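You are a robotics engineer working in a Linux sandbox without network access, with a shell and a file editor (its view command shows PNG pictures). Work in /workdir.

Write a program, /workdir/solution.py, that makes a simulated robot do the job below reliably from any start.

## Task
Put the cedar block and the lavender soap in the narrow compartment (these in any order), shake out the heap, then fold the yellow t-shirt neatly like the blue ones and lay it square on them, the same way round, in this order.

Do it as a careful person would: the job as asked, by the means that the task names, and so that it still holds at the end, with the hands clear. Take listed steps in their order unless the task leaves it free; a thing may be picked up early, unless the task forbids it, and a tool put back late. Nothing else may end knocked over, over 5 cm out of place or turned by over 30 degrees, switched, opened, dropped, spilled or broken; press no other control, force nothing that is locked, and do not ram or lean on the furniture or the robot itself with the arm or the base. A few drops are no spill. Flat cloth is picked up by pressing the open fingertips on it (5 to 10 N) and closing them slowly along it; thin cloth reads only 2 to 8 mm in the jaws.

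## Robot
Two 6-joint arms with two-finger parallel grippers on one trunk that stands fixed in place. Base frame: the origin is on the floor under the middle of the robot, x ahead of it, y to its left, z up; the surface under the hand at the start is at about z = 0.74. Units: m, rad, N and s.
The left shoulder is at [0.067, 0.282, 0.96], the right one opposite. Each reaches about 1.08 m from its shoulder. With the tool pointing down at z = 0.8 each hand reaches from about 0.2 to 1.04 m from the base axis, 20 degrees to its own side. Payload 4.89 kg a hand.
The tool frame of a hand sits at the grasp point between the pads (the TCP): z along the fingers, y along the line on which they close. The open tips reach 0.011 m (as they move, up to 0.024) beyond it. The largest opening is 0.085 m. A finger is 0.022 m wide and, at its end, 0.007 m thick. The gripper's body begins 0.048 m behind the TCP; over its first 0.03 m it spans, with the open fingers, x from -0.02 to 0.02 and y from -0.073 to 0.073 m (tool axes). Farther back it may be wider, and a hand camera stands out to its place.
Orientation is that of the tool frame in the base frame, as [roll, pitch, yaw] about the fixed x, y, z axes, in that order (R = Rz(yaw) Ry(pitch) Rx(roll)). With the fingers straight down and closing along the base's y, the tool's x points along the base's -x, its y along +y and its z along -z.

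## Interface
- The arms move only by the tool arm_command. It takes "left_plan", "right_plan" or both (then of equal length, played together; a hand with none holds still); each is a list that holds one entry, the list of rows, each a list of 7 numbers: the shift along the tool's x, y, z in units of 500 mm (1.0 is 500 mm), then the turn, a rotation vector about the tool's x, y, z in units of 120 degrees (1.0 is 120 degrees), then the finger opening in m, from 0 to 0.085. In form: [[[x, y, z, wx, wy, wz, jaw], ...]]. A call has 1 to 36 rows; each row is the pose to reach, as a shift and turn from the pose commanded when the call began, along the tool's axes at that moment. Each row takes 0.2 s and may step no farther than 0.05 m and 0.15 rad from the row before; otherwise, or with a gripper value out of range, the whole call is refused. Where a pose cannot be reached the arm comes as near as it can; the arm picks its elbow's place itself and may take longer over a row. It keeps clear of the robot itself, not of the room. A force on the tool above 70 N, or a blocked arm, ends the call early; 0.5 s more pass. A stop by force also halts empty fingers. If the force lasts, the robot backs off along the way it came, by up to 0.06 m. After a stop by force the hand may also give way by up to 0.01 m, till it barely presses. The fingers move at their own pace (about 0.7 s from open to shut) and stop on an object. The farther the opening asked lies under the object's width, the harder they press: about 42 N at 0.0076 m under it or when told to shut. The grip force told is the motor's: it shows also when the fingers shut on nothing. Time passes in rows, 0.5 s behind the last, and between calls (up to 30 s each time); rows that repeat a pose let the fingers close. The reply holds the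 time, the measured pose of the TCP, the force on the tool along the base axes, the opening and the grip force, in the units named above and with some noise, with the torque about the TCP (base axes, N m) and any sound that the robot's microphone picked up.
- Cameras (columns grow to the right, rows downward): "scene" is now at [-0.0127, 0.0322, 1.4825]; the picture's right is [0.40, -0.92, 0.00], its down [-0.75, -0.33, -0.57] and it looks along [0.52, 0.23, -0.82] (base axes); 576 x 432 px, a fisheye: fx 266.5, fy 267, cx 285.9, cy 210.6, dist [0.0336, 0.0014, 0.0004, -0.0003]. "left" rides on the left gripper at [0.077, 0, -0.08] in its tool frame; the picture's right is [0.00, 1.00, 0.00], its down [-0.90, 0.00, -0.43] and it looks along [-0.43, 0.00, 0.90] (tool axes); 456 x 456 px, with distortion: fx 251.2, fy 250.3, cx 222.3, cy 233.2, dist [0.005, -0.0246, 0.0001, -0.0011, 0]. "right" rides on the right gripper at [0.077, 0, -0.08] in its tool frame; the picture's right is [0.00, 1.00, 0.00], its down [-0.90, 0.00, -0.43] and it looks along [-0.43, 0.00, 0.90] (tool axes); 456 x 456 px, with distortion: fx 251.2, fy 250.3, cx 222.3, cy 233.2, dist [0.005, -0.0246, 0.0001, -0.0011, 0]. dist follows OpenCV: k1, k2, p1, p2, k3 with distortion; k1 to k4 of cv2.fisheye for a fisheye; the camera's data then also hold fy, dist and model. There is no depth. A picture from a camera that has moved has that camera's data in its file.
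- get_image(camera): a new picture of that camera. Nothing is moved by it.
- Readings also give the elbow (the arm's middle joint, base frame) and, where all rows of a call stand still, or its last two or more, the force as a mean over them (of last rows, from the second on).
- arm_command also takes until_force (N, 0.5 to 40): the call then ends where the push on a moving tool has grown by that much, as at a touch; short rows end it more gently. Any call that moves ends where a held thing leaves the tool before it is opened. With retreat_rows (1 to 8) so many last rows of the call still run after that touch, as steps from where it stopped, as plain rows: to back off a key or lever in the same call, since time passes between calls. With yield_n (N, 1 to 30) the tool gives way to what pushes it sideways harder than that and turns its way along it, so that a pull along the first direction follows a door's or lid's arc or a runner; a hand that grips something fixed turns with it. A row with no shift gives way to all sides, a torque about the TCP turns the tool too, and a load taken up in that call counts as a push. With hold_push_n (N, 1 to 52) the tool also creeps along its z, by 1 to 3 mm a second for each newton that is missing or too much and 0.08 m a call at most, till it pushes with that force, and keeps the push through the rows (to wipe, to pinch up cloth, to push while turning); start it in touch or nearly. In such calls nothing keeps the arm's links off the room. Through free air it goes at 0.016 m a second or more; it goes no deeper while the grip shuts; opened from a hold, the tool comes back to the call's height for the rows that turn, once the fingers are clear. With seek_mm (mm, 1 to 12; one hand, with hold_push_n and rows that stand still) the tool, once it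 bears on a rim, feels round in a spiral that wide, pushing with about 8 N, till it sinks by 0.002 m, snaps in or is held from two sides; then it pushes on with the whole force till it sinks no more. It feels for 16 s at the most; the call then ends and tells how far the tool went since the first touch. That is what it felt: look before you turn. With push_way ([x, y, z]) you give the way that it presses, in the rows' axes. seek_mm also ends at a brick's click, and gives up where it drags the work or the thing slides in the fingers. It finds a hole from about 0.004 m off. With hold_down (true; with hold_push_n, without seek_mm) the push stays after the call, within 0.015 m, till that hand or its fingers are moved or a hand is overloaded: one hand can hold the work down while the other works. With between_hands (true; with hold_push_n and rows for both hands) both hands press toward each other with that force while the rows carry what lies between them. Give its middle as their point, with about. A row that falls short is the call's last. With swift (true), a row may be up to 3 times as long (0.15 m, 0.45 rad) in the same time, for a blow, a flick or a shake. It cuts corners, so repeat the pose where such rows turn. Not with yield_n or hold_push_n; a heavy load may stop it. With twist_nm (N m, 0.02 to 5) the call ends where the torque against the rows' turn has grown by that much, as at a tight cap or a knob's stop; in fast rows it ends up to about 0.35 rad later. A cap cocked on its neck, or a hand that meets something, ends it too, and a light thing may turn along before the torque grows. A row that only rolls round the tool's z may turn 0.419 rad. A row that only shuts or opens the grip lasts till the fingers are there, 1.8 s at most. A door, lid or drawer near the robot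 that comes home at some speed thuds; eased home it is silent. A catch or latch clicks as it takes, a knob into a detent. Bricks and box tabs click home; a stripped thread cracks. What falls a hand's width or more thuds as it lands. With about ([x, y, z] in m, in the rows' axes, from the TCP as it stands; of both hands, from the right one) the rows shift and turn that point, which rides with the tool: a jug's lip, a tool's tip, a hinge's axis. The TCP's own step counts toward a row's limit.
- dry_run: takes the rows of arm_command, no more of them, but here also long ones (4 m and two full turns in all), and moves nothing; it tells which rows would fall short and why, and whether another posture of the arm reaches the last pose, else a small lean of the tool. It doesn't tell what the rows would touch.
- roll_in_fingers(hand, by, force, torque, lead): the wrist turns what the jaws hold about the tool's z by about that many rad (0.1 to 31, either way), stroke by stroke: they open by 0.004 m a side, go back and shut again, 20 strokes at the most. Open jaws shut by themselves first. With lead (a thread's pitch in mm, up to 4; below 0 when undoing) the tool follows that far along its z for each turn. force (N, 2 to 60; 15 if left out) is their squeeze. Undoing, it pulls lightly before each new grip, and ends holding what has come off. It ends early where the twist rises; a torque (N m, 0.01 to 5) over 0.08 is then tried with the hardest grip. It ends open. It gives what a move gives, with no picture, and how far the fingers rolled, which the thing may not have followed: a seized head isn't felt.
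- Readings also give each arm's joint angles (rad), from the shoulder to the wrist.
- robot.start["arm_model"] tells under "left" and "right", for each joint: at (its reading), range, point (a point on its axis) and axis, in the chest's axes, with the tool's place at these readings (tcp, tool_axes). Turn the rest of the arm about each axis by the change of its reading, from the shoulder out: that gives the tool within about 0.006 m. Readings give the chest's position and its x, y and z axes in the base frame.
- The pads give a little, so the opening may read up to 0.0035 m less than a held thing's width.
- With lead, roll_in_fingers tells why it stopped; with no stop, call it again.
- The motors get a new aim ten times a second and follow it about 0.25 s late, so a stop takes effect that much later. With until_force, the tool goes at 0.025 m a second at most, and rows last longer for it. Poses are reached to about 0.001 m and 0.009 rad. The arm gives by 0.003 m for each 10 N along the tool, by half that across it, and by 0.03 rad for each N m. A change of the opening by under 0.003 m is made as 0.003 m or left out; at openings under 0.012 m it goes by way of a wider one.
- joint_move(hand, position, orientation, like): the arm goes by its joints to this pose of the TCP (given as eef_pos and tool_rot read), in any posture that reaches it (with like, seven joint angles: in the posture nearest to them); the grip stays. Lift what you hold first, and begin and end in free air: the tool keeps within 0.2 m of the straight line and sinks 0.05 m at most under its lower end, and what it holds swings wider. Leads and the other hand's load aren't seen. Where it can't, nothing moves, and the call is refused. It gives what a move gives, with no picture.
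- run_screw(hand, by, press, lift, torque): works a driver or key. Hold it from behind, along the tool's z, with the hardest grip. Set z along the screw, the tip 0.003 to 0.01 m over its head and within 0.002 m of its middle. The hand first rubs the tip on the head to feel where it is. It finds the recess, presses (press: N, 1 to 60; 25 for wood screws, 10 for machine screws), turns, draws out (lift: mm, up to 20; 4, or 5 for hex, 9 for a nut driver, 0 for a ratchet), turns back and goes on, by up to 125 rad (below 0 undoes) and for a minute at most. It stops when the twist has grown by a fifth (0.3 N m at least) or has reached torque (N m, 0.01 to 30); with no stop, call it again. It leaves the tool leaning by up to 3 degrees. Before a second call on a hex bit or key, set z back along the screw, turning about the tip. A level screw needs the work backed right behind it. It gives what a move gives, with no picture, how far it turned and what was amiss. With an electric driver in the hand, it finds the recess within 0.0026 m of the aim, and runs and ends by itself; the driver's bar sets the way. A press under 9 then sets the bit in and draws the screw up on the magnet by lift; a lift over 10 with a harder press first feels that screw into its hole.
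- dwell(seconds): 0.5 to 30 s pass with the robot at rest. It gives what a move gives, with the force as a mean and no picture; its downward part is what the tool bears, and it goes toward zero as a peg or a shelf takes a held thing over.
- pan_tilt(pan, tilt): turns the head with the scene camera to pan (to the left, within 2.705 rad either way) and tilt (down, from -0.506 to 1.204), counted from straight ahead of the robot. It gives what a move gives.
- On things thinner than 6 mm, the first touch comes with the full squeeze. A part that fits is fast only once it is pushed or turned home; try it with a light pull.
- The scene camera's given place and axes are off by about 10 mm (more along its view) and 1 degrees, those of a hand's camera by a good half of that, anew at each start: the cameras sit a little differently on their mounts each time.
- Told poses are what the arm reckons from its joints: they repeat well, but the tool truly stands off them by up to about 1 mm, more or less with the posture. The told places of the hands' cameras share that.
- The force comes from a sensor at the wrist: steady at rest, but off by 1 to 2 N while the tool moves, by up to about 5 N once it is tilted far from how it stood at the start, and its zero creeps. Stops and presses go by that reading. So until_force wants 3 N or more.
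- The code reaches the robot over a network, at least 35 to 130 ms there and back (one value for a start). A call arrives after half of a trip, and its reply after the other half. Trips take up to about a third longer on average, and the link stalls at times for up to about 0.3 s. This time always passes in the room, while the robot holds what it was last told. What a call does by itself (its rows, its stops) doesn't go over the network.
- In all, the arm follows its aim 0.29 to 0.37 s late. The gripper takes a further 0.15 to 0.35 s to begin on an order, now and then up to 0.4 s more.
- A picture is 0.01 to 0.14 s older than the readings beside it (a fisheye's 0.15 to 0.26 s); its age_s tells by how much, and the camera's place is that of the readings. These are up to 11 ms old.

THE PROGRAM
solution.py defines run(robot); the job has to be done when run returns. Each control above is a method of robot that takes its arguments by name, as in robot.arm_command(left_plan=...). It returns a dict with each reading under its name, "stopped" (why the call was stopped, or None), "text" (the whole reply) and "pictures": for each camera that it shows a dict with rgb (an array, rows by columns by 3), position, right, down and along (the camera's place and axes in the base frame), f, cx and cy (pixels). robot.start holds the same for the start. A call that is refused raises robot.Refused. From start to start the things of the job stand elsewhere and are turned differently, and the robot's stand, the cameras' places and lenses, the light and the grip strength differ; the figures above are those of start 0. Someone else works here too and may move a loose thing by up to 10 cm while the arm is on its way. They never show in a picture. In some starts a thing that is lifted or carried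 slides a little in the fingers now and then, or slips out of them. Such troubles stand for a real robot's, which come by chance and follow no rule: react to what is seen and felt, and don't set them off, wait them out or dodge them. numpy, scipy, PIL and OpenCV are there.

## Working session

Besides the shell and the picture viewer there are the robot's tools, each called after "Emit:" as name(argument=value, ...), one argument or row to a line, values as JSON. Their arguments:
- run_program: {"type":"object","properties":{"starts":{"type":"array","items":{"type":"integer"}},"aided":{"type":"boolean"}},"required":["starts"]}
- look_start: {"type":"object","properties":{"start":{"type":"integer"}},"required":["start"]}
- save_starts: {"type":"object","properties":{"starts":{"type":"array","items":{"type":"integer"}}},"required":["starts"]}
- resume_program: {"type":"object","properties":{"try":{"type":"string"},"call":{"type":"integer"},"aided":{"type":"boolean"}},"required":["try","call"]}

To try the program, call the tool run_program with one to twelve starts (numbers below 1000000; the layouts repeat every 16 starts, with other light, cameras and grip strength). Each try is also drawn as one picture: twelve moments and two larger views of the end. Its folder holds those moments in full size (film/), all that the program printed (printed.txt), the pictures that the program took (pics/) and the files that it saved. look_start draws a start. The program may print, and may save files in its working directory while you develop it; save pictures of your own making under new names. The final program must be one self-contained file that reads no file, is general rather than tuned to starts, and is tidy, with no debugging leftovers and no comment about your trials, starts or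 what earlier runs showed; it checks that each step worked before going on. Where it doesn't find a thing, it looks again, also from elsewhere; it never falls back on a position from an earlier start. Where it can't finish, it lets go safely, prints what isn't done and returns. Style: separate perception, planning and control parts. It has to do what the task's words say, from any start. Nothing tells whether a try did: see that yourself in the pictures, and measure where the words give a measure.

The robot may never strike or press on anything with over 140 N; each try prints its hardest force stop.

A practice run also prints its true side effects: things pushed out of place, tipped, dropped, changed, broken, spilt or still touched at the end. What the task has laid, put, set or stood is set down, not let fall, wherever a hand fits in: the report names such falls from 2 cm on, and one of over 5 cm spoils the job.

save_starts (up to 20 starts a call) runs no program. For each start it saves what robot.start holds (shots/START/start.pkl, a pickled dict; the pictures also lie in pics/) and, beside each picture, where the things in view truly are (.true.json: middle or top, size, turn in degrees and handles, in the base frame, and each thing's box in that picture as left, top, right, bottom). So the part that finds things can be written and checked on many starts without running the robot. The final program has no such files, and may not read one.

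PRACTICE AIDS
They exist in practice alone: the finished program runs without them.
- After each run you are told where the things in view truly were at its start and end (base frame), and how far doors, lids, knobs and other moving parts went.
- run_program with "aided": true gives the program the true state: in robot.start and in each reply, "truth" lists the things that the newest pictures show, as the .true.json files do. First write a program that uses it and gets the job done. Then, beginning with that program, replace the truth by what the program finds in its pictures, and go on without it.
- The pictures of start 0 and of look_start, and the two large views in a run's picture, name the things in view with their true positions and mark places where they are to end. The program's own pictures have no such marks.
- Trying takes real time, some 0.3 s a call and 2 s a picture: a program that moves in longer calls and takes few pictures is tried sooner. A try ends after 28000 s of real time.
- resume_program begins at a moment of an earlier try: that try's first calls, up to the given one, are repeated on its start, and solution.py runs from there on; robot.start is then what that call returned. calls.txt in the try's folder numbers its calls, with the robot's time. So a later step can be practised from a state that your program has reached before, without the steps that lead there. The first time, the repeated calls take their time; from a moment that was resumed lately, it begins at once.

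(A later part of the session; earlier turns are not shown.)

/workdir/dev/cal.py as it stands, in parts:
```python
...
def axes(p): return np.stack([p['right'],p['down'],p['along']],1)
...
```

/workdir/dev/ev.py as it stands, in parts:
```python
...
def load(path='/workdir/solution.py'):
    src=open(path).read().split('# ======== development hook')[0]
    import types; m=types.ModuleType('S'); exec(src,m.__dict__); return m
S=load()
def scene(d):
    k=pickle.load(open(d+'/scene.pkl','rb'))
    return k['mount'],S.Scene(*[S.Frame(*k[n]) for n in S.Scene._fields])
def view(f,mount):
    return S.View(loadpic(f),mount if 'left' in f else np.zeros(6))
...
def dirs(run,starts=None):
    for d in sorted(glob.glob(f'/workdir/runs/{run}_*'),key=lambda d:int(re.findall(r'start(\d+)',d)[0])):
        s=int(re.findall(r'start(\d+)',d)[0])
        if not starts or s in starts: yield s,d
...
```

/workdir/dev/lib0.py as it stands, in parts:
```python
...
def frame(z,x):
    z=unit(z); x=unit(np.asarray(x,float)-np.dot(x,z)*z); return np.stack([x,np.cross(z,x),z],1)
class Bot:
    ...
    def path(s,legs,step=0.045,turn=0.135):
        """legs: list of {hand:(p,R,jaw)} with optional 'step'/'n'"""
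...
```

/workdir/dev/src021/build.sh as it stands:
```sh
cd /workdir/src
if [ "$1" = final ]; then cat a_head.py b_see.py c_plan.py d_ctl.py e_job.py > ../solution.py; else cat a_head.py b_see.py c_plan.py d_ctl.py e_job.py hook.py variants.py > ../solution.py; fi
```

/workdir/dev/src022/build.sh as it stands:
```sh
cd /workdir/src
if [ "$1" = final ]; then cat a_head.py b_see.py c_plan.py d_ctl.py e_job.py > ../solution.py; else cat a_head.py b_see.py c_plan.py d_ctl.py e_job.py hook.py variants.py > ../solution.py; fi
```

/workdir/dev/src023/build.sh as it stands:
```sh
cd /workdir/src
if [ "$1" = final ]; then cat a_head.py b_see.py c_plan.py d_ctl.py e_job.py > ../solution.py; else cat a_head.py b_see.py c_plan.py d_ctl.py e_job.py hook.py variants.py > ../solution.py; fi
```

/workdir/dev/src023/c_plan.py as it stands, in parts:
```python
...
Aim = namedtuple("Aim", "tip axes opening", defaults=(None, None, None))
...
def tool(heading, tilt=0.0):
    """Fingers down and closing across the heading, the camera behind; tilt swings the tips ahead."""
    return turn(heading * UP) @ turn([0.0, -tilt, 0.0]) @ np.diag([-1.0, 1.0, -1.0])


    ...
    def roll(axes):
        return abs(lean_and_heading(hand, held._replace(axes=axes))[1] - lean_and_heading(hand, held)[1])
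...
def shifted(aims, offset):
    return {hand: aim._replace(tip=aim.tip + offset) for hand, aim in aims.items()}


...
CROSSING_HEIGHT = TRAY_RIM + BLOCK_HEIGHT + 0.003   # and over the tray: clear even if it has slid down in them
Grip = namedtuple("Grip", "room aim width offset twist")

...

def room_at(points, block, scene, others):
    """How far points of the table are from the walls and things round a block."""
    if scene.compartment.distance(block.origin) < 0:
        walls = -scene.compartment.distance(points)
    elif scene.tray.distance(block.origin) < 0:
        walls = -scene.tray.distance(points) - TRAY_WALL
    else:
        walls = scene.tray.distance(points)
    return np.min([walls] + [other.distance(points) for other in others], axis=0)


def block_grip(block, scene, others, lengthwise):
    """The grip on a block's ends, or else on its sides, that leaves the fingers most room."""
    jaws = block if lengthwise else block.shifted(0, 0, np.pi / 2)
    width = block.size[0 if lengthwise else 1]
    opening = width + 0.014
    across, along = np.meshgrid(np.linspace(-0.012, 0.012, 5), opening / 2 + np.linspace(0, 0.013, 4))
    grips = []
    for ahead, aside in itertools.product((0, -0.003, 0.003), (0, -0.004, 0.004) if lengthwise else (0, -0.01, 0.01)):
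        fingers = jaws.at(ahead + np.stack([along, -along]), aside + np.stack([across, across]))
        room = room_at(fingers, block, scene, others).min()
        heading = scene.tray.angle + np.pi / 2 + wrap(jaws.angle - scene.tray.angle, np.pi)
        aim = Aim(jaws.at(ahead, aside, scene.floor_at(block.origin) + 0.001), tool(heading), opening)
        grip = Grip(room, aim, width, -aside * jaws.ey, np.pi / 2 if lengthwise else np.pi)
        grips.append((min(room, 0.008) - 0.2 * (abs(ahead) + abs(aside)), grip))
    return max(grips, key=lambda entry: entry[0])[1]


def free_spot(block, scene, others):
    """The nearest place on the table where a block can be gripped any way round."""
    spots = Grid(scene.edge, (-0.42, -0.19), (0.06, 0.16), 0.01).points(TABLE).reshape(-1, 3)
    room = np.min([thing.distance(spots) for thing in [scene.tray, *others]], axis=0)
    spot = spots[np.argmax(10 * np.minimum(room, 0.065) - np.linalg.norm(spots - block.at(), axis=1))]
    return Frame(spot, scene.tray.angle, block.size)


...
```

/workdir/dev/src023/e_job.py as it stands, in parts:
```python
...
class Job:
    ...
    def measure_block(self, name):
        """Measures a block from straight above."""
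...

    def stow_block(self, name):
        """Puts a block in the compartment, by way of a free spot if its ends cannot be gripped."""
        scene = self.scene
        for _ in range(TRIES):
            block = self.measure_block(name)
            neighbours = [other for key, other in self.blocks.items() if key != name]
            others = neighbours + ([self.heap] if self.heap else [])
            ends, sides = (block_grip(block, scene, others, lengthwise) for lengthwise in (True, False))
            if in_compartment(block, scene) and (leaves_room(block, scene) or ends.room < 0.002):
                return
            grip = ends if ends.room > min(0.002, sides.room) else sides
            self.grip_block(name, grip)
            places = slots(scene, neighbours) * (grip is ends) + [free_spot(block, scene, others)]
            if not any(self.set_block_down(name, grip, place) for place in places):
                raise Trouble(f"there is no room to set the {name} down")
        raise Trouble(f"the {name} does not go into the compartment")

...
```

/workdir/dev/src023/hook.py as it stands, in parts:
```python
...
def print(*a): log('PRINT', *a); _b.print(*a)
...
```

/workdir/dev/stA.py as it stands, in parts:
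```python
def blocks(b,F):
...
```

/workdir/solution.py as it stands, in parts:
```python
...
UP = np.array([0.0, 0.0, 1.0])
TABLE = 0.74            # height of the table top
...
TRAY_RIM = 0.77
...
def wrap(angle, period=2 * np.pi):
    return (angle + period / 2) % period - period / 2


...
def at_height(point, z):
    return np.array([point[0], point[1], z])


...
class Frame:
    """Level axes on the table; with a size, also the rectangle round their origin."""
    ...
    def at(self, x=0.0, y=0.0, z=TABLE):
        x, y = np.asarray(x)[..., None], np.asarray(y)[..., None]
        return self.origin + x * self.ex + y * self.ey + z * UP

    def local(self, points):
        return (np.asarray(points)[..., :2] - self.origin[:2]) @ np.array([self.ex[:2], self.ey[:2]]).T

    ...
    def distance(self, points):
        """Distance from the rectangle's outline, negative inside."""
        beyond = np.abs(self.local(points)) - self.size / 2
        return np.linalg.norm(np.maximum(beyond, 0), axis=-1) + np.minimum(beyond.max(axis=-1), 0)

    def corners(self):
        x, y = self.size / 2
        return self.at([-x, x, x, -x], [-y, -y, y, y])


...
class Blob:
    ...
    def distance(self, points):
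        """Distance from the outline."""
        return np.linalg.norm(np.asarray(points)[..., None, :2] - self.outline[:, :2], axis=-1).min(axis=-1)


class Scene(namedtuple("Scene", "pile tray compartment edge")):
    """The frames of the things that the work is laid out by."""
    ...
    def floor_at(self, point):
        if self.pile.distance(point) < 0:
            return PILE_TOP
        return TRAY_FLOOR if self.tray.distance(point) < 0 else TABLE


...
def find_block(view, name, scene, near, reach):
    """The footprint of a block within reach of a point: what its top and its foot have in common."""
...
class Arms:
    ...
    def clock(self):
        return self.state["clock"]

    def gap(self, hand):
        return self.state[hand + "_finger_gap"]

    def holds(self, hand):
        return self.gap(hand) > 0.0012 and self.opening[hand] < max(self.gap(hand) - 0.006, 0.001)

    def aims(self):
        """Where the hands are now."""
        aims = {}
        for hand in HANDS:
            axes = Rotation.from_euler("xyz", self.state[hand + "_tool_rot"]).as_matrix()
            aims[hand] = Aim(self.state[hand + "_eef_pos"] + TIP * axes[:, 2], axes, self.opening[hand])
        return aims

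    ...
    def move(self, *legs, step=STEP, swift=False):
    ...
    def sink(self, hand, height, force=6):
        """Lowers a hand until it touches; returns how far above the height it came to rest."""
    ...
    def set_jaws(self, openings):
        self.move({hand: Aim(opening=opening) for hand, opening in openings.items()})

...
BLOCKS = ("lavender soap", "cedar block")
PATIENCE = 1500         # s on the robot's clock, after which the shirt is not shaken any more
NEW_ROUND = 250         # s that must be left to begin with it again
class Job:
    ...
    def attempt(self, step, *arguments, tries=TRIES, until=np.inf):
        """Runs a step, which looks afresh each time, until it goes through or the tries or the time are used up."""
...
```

View /workdir/pics/s2.png

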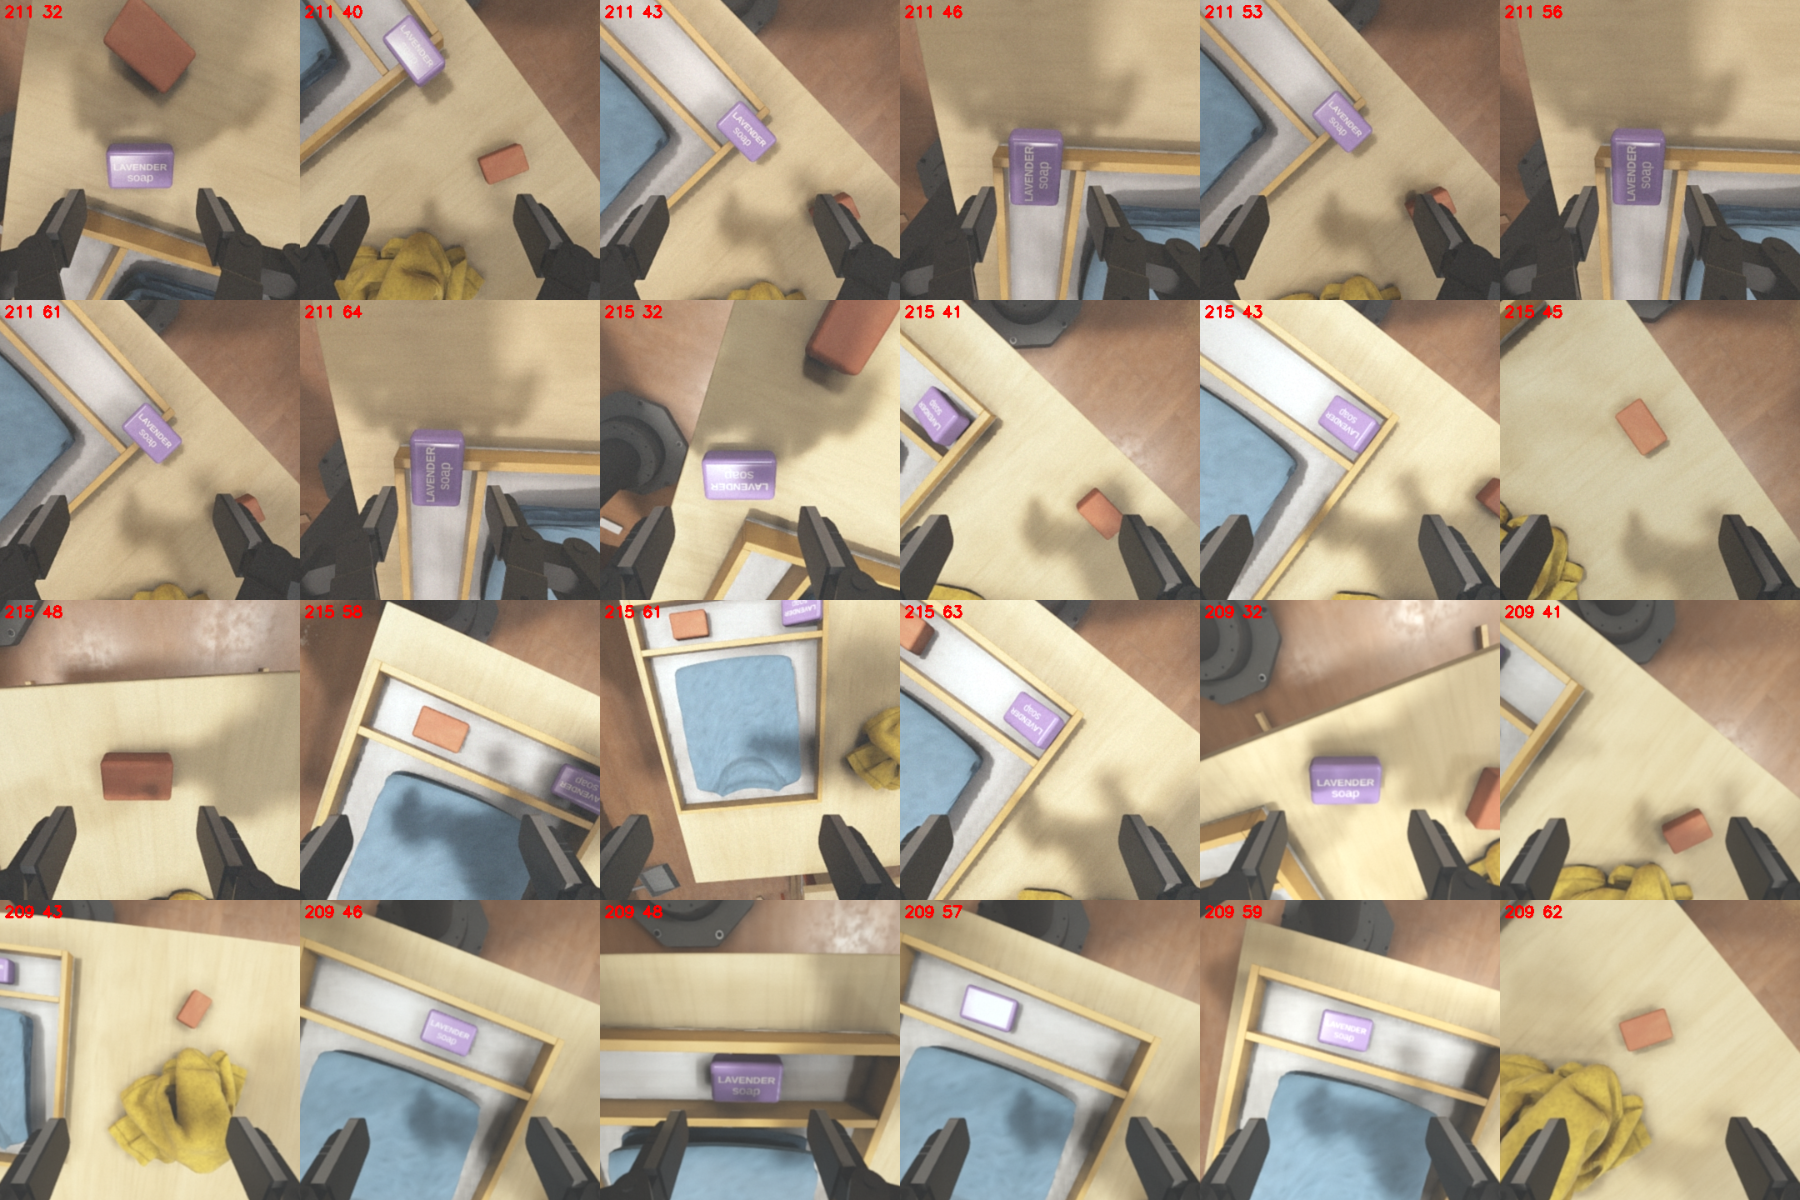

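View /workdir/pics/s.png

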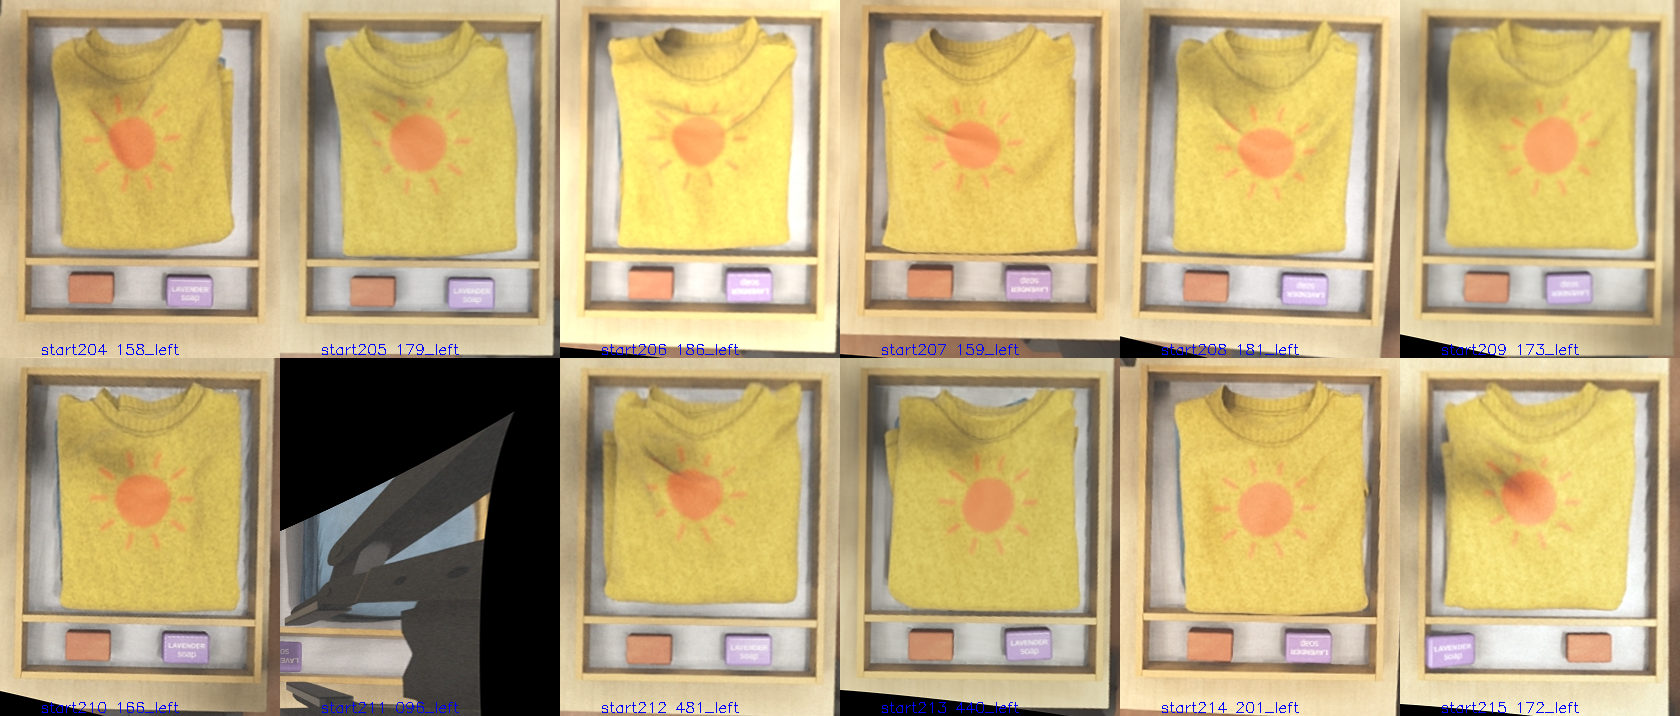

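```bash
cd /workdir/src && python - <<'E'
def sub(f,a,b):
    s=open(f).read(); assert s.count(a)==1,(f,a,s.count(a)); open(f,'w').write(s.replace(a,b))
sub('c_plan.py','''def room_at(points, block, scene, others):
''','''def touches_wall(block, scene):
    """Whether a block is so near to a wall of the tray that it may lie on it or lean on it."""
    gaps = [frame.distance(block.corners()) for frame in (scene.compartment, scene.tray)]
    return any(gap.min() < WALL_GAP and gap.max() > -WALL_GAP for gap in gaps)


def jaw_axes(angle, scene):
    """Upright axes whose jaws close along a level direction."""
    return tool(scene.tray.angle + np.pi / 2 + wrap(angle - scene.tray.angle, np.pi))


def rim_grip(block, scene):
    """The aim just over the rim for the part of a block that is toward the wall, and its width in the jaws."""
    inside = scene.compartment.distance(block.origin) < 0
    faces = [(block.shifted(0, 0, quarter * np.pi / 2), np.roll(block.size, quarter)) for quarter in range(4)]
    gaps = [scene.compartment.distance(face.at(size[0] / 2)) for face, size in faces]
    face, (depth, width) = faces[np.argmax(gaps) if inside else np.argmin(gaps)]
    return Aim(face.at(depth / 5, 0, TRAY_RIM + 0.002), jaw_axes(face.angle + np.pi / 2, scene), width + 0.018), width


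def room_at(points, block, scene, others):
''')
sub('c_plan.py','''        heading = scene.tray.angle + np.pi / 2 + wrap(jaws.angle - scene.tray.angle, np.pi)
        aim = Aim(jaws.at(ahead, aside, scene.floor_at(block.origin) + 0.001), tool(heading), opening)
''','''        aim = Aim(jaws.at(ahead, aside, scene.floor_at(block.origin) + 0.001), jaw_axes(jaws.angle, scene), opening)
''')
sub('c_plan.py','''Grip = namedtuple(''','''WALL_GAP = 0.004                                    # a block with less room than this may be resting on the wall
Grip = namedtuple(''')
sub('e_job.py','''    def stow_block(self, name):
''','''    def lift_off_wall(self, name, spot):
        """Feels for a block above the rim. If it is there, sets it down on a free spot and returns True."""
        arms = self.arms
        aim, width = rim_grip(self.blocks[name], self.scene)
        arms.move(*(shifted({"left": aim}, height * UP) for height in (0.09, 0.03)))
        arms.sink("left", aim.tip[2])
        arms.set_jaws({"left": max(width - 0.025, 0.013)})
        perched = arms.holds("left")
        if perched:
            lifted = aim.tip + 0.03 * UP
            arms.move({"left": Aim(lifted)}, {"left": Aim(at_height(spot.origin, lifted[2]))}, step=0.025)
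            arms.sink("left", TABLE)
            self.blocks[name] = spot
        arms.set_jaws({"left": aim.opening})
        arms.move({"left": Aim(arms.aims()["left"].tip + 0.1 * UP)})
        return perched

    def stow_block(self, name):
''')
sub('e_job.py','''            ends, sides = (block_grip(block, scene, others, lengthwise) for lengthwise in (True, False))
''','''            spot = free_spot(block, scene, others)
            if touches_wall(block, scene):
                if self.lift_off_wall(name, spot):
                    continue
                block = self.measure_block(name)
            ends, sides = (block_grip(block, scene, others, lengthwise) for lengthwise in (True, False))
''')
sub('e_job.py','''(grip is ends) + [free_spot(block, scene, others)]''','''(grip is ends) + [spot]''')
E
bash build.sh final; cd /workdir; awk 'length>120{print FNR}' solution.py; cp solution.py dev/sol026.py; cd dev; cat > /tmp/t5.py <<'E'
import sys; sys.path.insert(0,'/workdir/dev')
from ev import *
np.set_printoptions(precision=4,suppress=True)
for s,n in ((211,43),(211,53),(215,43),(209,46),(209,59)):
    d=f'/workdir/runs/025_start{s}'; m,sc=scene(d); v=view(f'{d}/pics/{n:03d}_left.png',m)
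    b=S.find_block(v,'lavender soap',sc,v.position,0.14)
    a,w=S.rim_grip(b,sc)
    print(s,n,sc.compartment.local(b.origin),b.size,sc.compartment.distance(b.corners()),S.touches_wall(b,sc),sc.compartment.local(a.tip),round(w,3),'close along',sc.compartment.local(sc.compartment.origin+a.axes[:,1]),sc.compartment.size)
g=[]
for s,d in dirs('023'):
    m,sc=scene(d)
    for f in sorted(glob.glob(d+'/pics/0[45]*_left.png')):
        v=view(f,m)
        if sc.compartment.distance(v.position)<0.02 and v.position[2]<1.0:
            for nm in S.BLOCKS:
                b=S.find_block(v,nm,sc,v.position,0.05)
                if b: g.append(sc.compartment.distance(b.corners()).max())
print(np.sort(g))
import pickle
print({s:{k:(np.round(x[0],5).tolist(),float(x[1]),x[2].tolist()) if k!='mount' else x.tolist() for k,x in pickle.load(open(f'/workdir/runs/025_start{s}/scene.pkl','rb')).items()} for s in (211,215)},file=open('/tmp/scenes.txt','w'))
E
python /tmp/t5.py
```

```text
211 43 [-0.1334 -0.0002] [0.0606 0.0415] [-0.0057  0.0341  0.0322 -0.008 ] True [-0.1213  0.0003] 0.042 close along [-0.0446  0.999 ] [0.2611 0.0551]
211 53 [-0.132  -0.0011] [0.0599 0.0415] [-0.0066  0.0323  0.0305 -0.0071] True [-0.12   -0.0006] 0.042 close along [-0.0446  0.999 ] [0.2611 0.0551]
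215 43 [-0.1008 -0.    ] [0.0542 0.0387] [-0.0088 -0.0013 -0.0013 -0.0087] True [-0.1116 -0.    ] 0.039 close along [-0.  1.] [0.2585 0.0562]
209 46 [-0.0236  0.0005] [0.0535 0.0359] [-0.0081 -0.0094 -0.0091 -0.0103] False [-0.0237  0.0077] 0.054 close along [-0.9997 -0.0227] [0.2595 0.0543]
209 59 [0.0367 0.001 ] [0.0535 0.0359] [-0.0076 -0.0088 -0.0096 -0.0109] False [0.0365 0.0082] 0.054 close along [-0.9997 -0.0227] [0.2595 0.0543]
[-0.0111 -0.0111 -0.0104 -0.0103 -0.0102 -0.0101 -0.0101 -0.0091 -0.009
 -0.0089 -0.0087 -0.0087 -0.0087 -0.0087 -0.0086 -0.0085 -0.0084 -0.0075
 -0.0068 -0.0068]
```

```bash
cd /workdir/src; sed -i 's/^WALL_GAP = 0.004/WALL_GAP = 0.005/' c_plan.py; bash build.sh final; cd /workdir; cp solution.py dev/sol026.py; { echo; echo; echo -n "SCENES = "; cat /tmp/scenes.txt; cat <<'E'


def run(robot):
    job = Job(robot)
    tip = job.arms.aims()["left"].tip
    k = min(SCENES.values(), key=lambda k: np.linalg.norm(Frame(*k["compartment"]).at(-0.13)[:2] - tip[:2]))
    job.mount, job.scene = np.array(k["mount"]), Scene(*[Frame(*k[n]) for n in Scene._fields])
    lift = job.lift_off_wall
    def logged(*a):
        r = lift(*a); print("lift_off_wall", r, job.arms.clock()); return r
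    job.lift_off_wall = logged
    job.attempt(job.locate_blocks, BLOCKS[0])
    job.attempt(job.stow_block, BLOCKS[0], tries=3)
    print("stowed", job.scene.compartment.local(job.blocks[BLOCKS[0]].origin))
E
} >> solution.py; python -m py_compile solution.py
```

```text
(no output)
```

Emit:
resume_program(
  try="025_start211",
  call=31,
)

```text
start 211: the program crashed; ended at 74 s after 18 calls; force stops 0; side effects: none; picture: runs/026_start211/film.png
truly, at the start (base frame, m): cedar block middle [0.67, 0.174, 0.75], turned -63.0 degrees; narrow compartment top [0.472, -0.02, 0.745], turned -138.0 degrees; lavender soap middle [0.629, 0.1, 0.75], turned -24.0 degrees; yellow t-shirt middle [0.858, 0.056, 0.772], its own corners (two of the hem, then the upper outer ends) [[0.782, 0.081, 0.741], [0.853, 0.061, 0.741], [0.867, -0.054, 0.741], [0.835, 0.147, 0.741]], the middle of its top edge [0.927, 0.004, 0.745], 21% lying open; folded blue t-shirt middle [0.582, -0.139, 0.776], turned -137.0 degrees; folded blue t-shirt middle [0.582, -0.149, 0.755], turned -139.0 degrees; wardrobe tray middle [0.563, -0.12, 0.755], turned -138.0 degrees
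truly, at the end (base frame, m): cedar block middle [0.67, 0.174, 0.75], turned -63.0 degrees; narrow compartment top [0.472, -0.02, 0.745], turned -138.0 degrees; lavender soap middle [0.569, 0.071, 0.78], turned 43.0 degrees; yellow t-shirt middle [0.858, 0.056, 0.772], its own corners (two of the hem, then the upper outer ends) [[0.782, 0.081, 0.741], [0.853, 0.061, 0.741], [0.867, -0.054, 0.741], [0.835, 0.147, 0.741]], the middle of its top edge [0.927, 0.004, 0.745], 21% lying open; wardrobe tray middle [0.563, -0.12, 0.755], turned -138.0 degrees; folded blue t-shirt middle [0.582, -0.139, 0.776], turned -137.0 degrees; folded blue t-shirt middle [0.582, -0.149, 0.755], turned -139.0 degrees
Trying again: the lavender soap has moved
Trying again: the lavender soap has moved
Traceback (most recent call last):
  File "solution.py", line 1691, in run
    job.attempt(job.stow_block, BLOCKS[0], tries=3)
    ~~~~~~~~~~~^^^^^^^^^^^^^^^^^^^^^^^^^^^^^^^^^^^^
  File "solution.py", line 1371, in attempt
    return step(*arguments)
  File "solution.py", line 1516, in stow_block
    self.grip_block(name, grip)
    ~~~~~~~~~~~~~~~^^^^^^^^^^^^
  File "solution.py", line 1464, in grip_block
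    raise Trouble(f"the {name} has moved")
<run_path>.Trouble: the lavender soap has moved
```

Emit:
resume_program(
  try="025_start215",
  call=31,
)

```text
start 215: the program ran to its end; ended at 99 s after 23 calls; force stops 0; side effects: none; picture: runs/027_start215/film.png
truly, at the start (base frame, m): cedar block middle [0.658, 0.113, 0.75], turned -138.0 degrees; narrow compartment top [0.474, -0.116, 0.745], turned -136.0 degrees; lavender soap middle [0.56, 0.048, 0.75], turned 157.0 degrees; yellow t-shirt middle [0.84, -0.05, 0.772], its own corners (two of the hem, then the upper outer ends) [[0.797, 0.017, 0.741], [0.84, -0.042, 0.741], [0.778, -0.142, 0.741], [0.88, 0.036, 0.741]], the middle of its top edge [0.861, -0.134, 0.745], 21% lying open; folded blue t-shirt middle [0.589, -0.23, 0.776], turned -135.0 degrees; folded blue t-shirt middle [0.591, -0.239, 0.755], turned -136.0 degrees; wardrobe tray middle [0.569, -0.212, 0.755], turned -136.0 degrees
truly, at the end (base frame, m): cedar block middle [0.658, 0.113, 0.75], turned -138.0 degrees; narrow compartment top [0.474, -0.116, 0.745], turned -136.0 degrees; lavender soap middle [0.435, -0.155, 0.755], turned -135.0 degrees; yellow t-shirt middle [0.84, -0.05, 0.772], its own corners (two of the hem, then the upper outer ends) [[0.797, 0.017, 0.741], [0.84, -0.042, 0.741], [0.778, -0.142, 0.741], [0.88, 0.036, 0.741]], the middle of its top edge [0.861, -0.134, 0.745], 21% lying open; wardrobe tray middle [0.569, -0.212, 0.755], turned -136.0 degrees; folded blue t-shirt middle [0.589, -0.23, 0.776], turned -135.0 degrees; folded blue t-shirt middle [0.591, -0.239, 0.755], turned -136.0 degrees
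lift_off_wall True 75.0
stowed [5.42928409e-02 6.40657177e-08]
```

```bash
cd /workdir; cp dev/sol026.py solution.py
```

```text
(no output)
```

```bash
cd /workdir; cp dev/sol026.py solution.py; { echo; echo; echo -n "SCENES = "; cat /tmp/scenes.txt; cat <<'E'


def run(robot):
    job = Job(robot)
    tip = job.arms.aims()["left"].tip
    print("wrapper distances", {s: np.linalg.norm(Frame(*k["compartment"]).at(-0.13)[:2] - tip[:2]) for s, k in SCENES.items()})
    k = SCENES[211]
    job.mount, job.scene = np.array(k["mount"]), Scene(*[Frame(*k[n]) for n in Scene._fields])
    lift = job.lift_off_wall
    def logged(*a):
        r = lift(*a); print("lift_off_wall", r, job.arms.clock()); return r
    job.lift_off_wall = logged
    job.attempt(job.locate_blocks, BLOCKS[0])
    job.attempt(job.stow_block, BLOCKS[0], tries=3)
    print("stowed", job.scene.compartment.local(job.blocks[BLOCKS[0]].origin))
E
} >> solution.py; python -m py_compile solution.py
```

```text
(no output)
```

Emit:
resume_program(
  try="025_start211",
  call=31,
)

```text
start 211: the program ran to its end; ended at 98 s after 23 calls; force stops 0; side effects: none; picture: runs/028_start211/film.png
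truly, at the start (base frame, m): cedar block middle [0.67, 0.174, 0.75], turned -63.0 degrees; narrow compartment top [0.472, -0.02, 0.745], turned -138.0 degrees; lavender soap middle [0.629, 0.1, 0.75], turned -24.0 degrees; yellow t-shirt middle [0.858, 0.056, 0.772], its own corners (two of the hem, then the upper outer ends) [[0.782, 0.081, 0.741], [0.853, 0.061, 0.741], [0.867, -0.054, 0.741], [0.835, 0.147, 0.741]], the middle of its top edge [0.927, 0.004, 0.745], 21% lying open; folded blue t-shirt middle [0.582, -0.139, 0.776], turned -137.0 degrees; folded blue t-shirt middle [0.582, -0.149, 0.755], turned -139.0 degrees; wardrobe tray middle [0.563, -0.12, 0.755], turned -138.0 degrees
truly, at the end (base frame, m): cedar block middle [0.67, 0.174, 0.75], turned -63.0 degrees; narrow compartment top [0.472, -0.02, 0.745], turned -138.0 degrees; lavender soap middle [0.43, -0.055, 0.755], turned 42.0 degrees; yellow t-shirt middle [0.858, 0.056, 0.772], its own corners (two of the hem, then the upper outer ends) [[0.782, 0.081, 0.741], [0.853, 0.061, 0.741], [0.867, -0.054, 0.741], [0.835, 0.147, 0.741]], the middle of its top edge [0.927, 0.004, 0.745], 21% lying open; wardrobe tray middle [0.563, -0.12, 0.755], turned -138.0 degrees; folded blue t-shirt middle [0.582, -0.139, 0.776], turned -137.0 degrees; folded blue t-shirt middle [0.582, -0.149, 0.755], turned -139.0 degrees
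wrapper distances {211: np.float64(0.09952955772497638), 215: np.float64(0.07618936743282129)}
lift_off_wall True 73.8
stowed [ 0.05504727 -0.00105957]
```

```bash
cd /workdir; cp dev/sol026.py solution.py; for d in runs/023_start192 runs/025_start212 runs/025_start213 runs/025_start214 runs/025_start204 runs/023_start200 runs/023_start194; do echo $d $(stat -c %y $d/calls.txt $d/film.png $d/solution.py | cut -c12-19) $(tail -1 $d/calls.txt); done
```

```text
runs/023_start192 00:00:00 00:00:00 14:35:02 452 1125.9 s arm_command
runs/025_start212 00:00:00 00:00:00 16:41:38 427 1100.7 s arm_command
runs/025_start213 00:00:00 00:00:00 16:40:51 392 959.4 s arm_command
runs/025_start214 00:00:00 00:00:00 16:41:37 167 390.1 s arm_command
runs/025_start204 00:00:00 00:00:00 16:41:40 130 290.4 s arm_command
runs/023_start200 00:00:00 00:00:00 14:35:03 152 359.9 s arm_command
runs/023_start194 00:00:00 00:00:00 14:35:38 130 299.3 s arm_command
```

```bash
cd /workdir; sed 's/^PATIENCE = 1500 /PATIENCE = 500  /' dev/sol026.py > solution.py; diff solution.py dev/sol026.py; python -m py_compile solution.py && tail -18 solution.py | head -6
```

```text
1353c1353
< PATIENCE = 500          # s on the robot's clock, after which the shirt is not shaken any more
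---
> PATIENCE = 1500         # s on the robot's clock, after which the shirt is not shaken any more

def run(robot):
    job = Job(robot)
    steps = [("find the things", lambda: job.attempt(job.survey)),
             ("put the block and the soap in the narrow compartment", job.stow_blocks),
             ("shake out the t-shirt, fold it neatly and lay it square on the pile",
```

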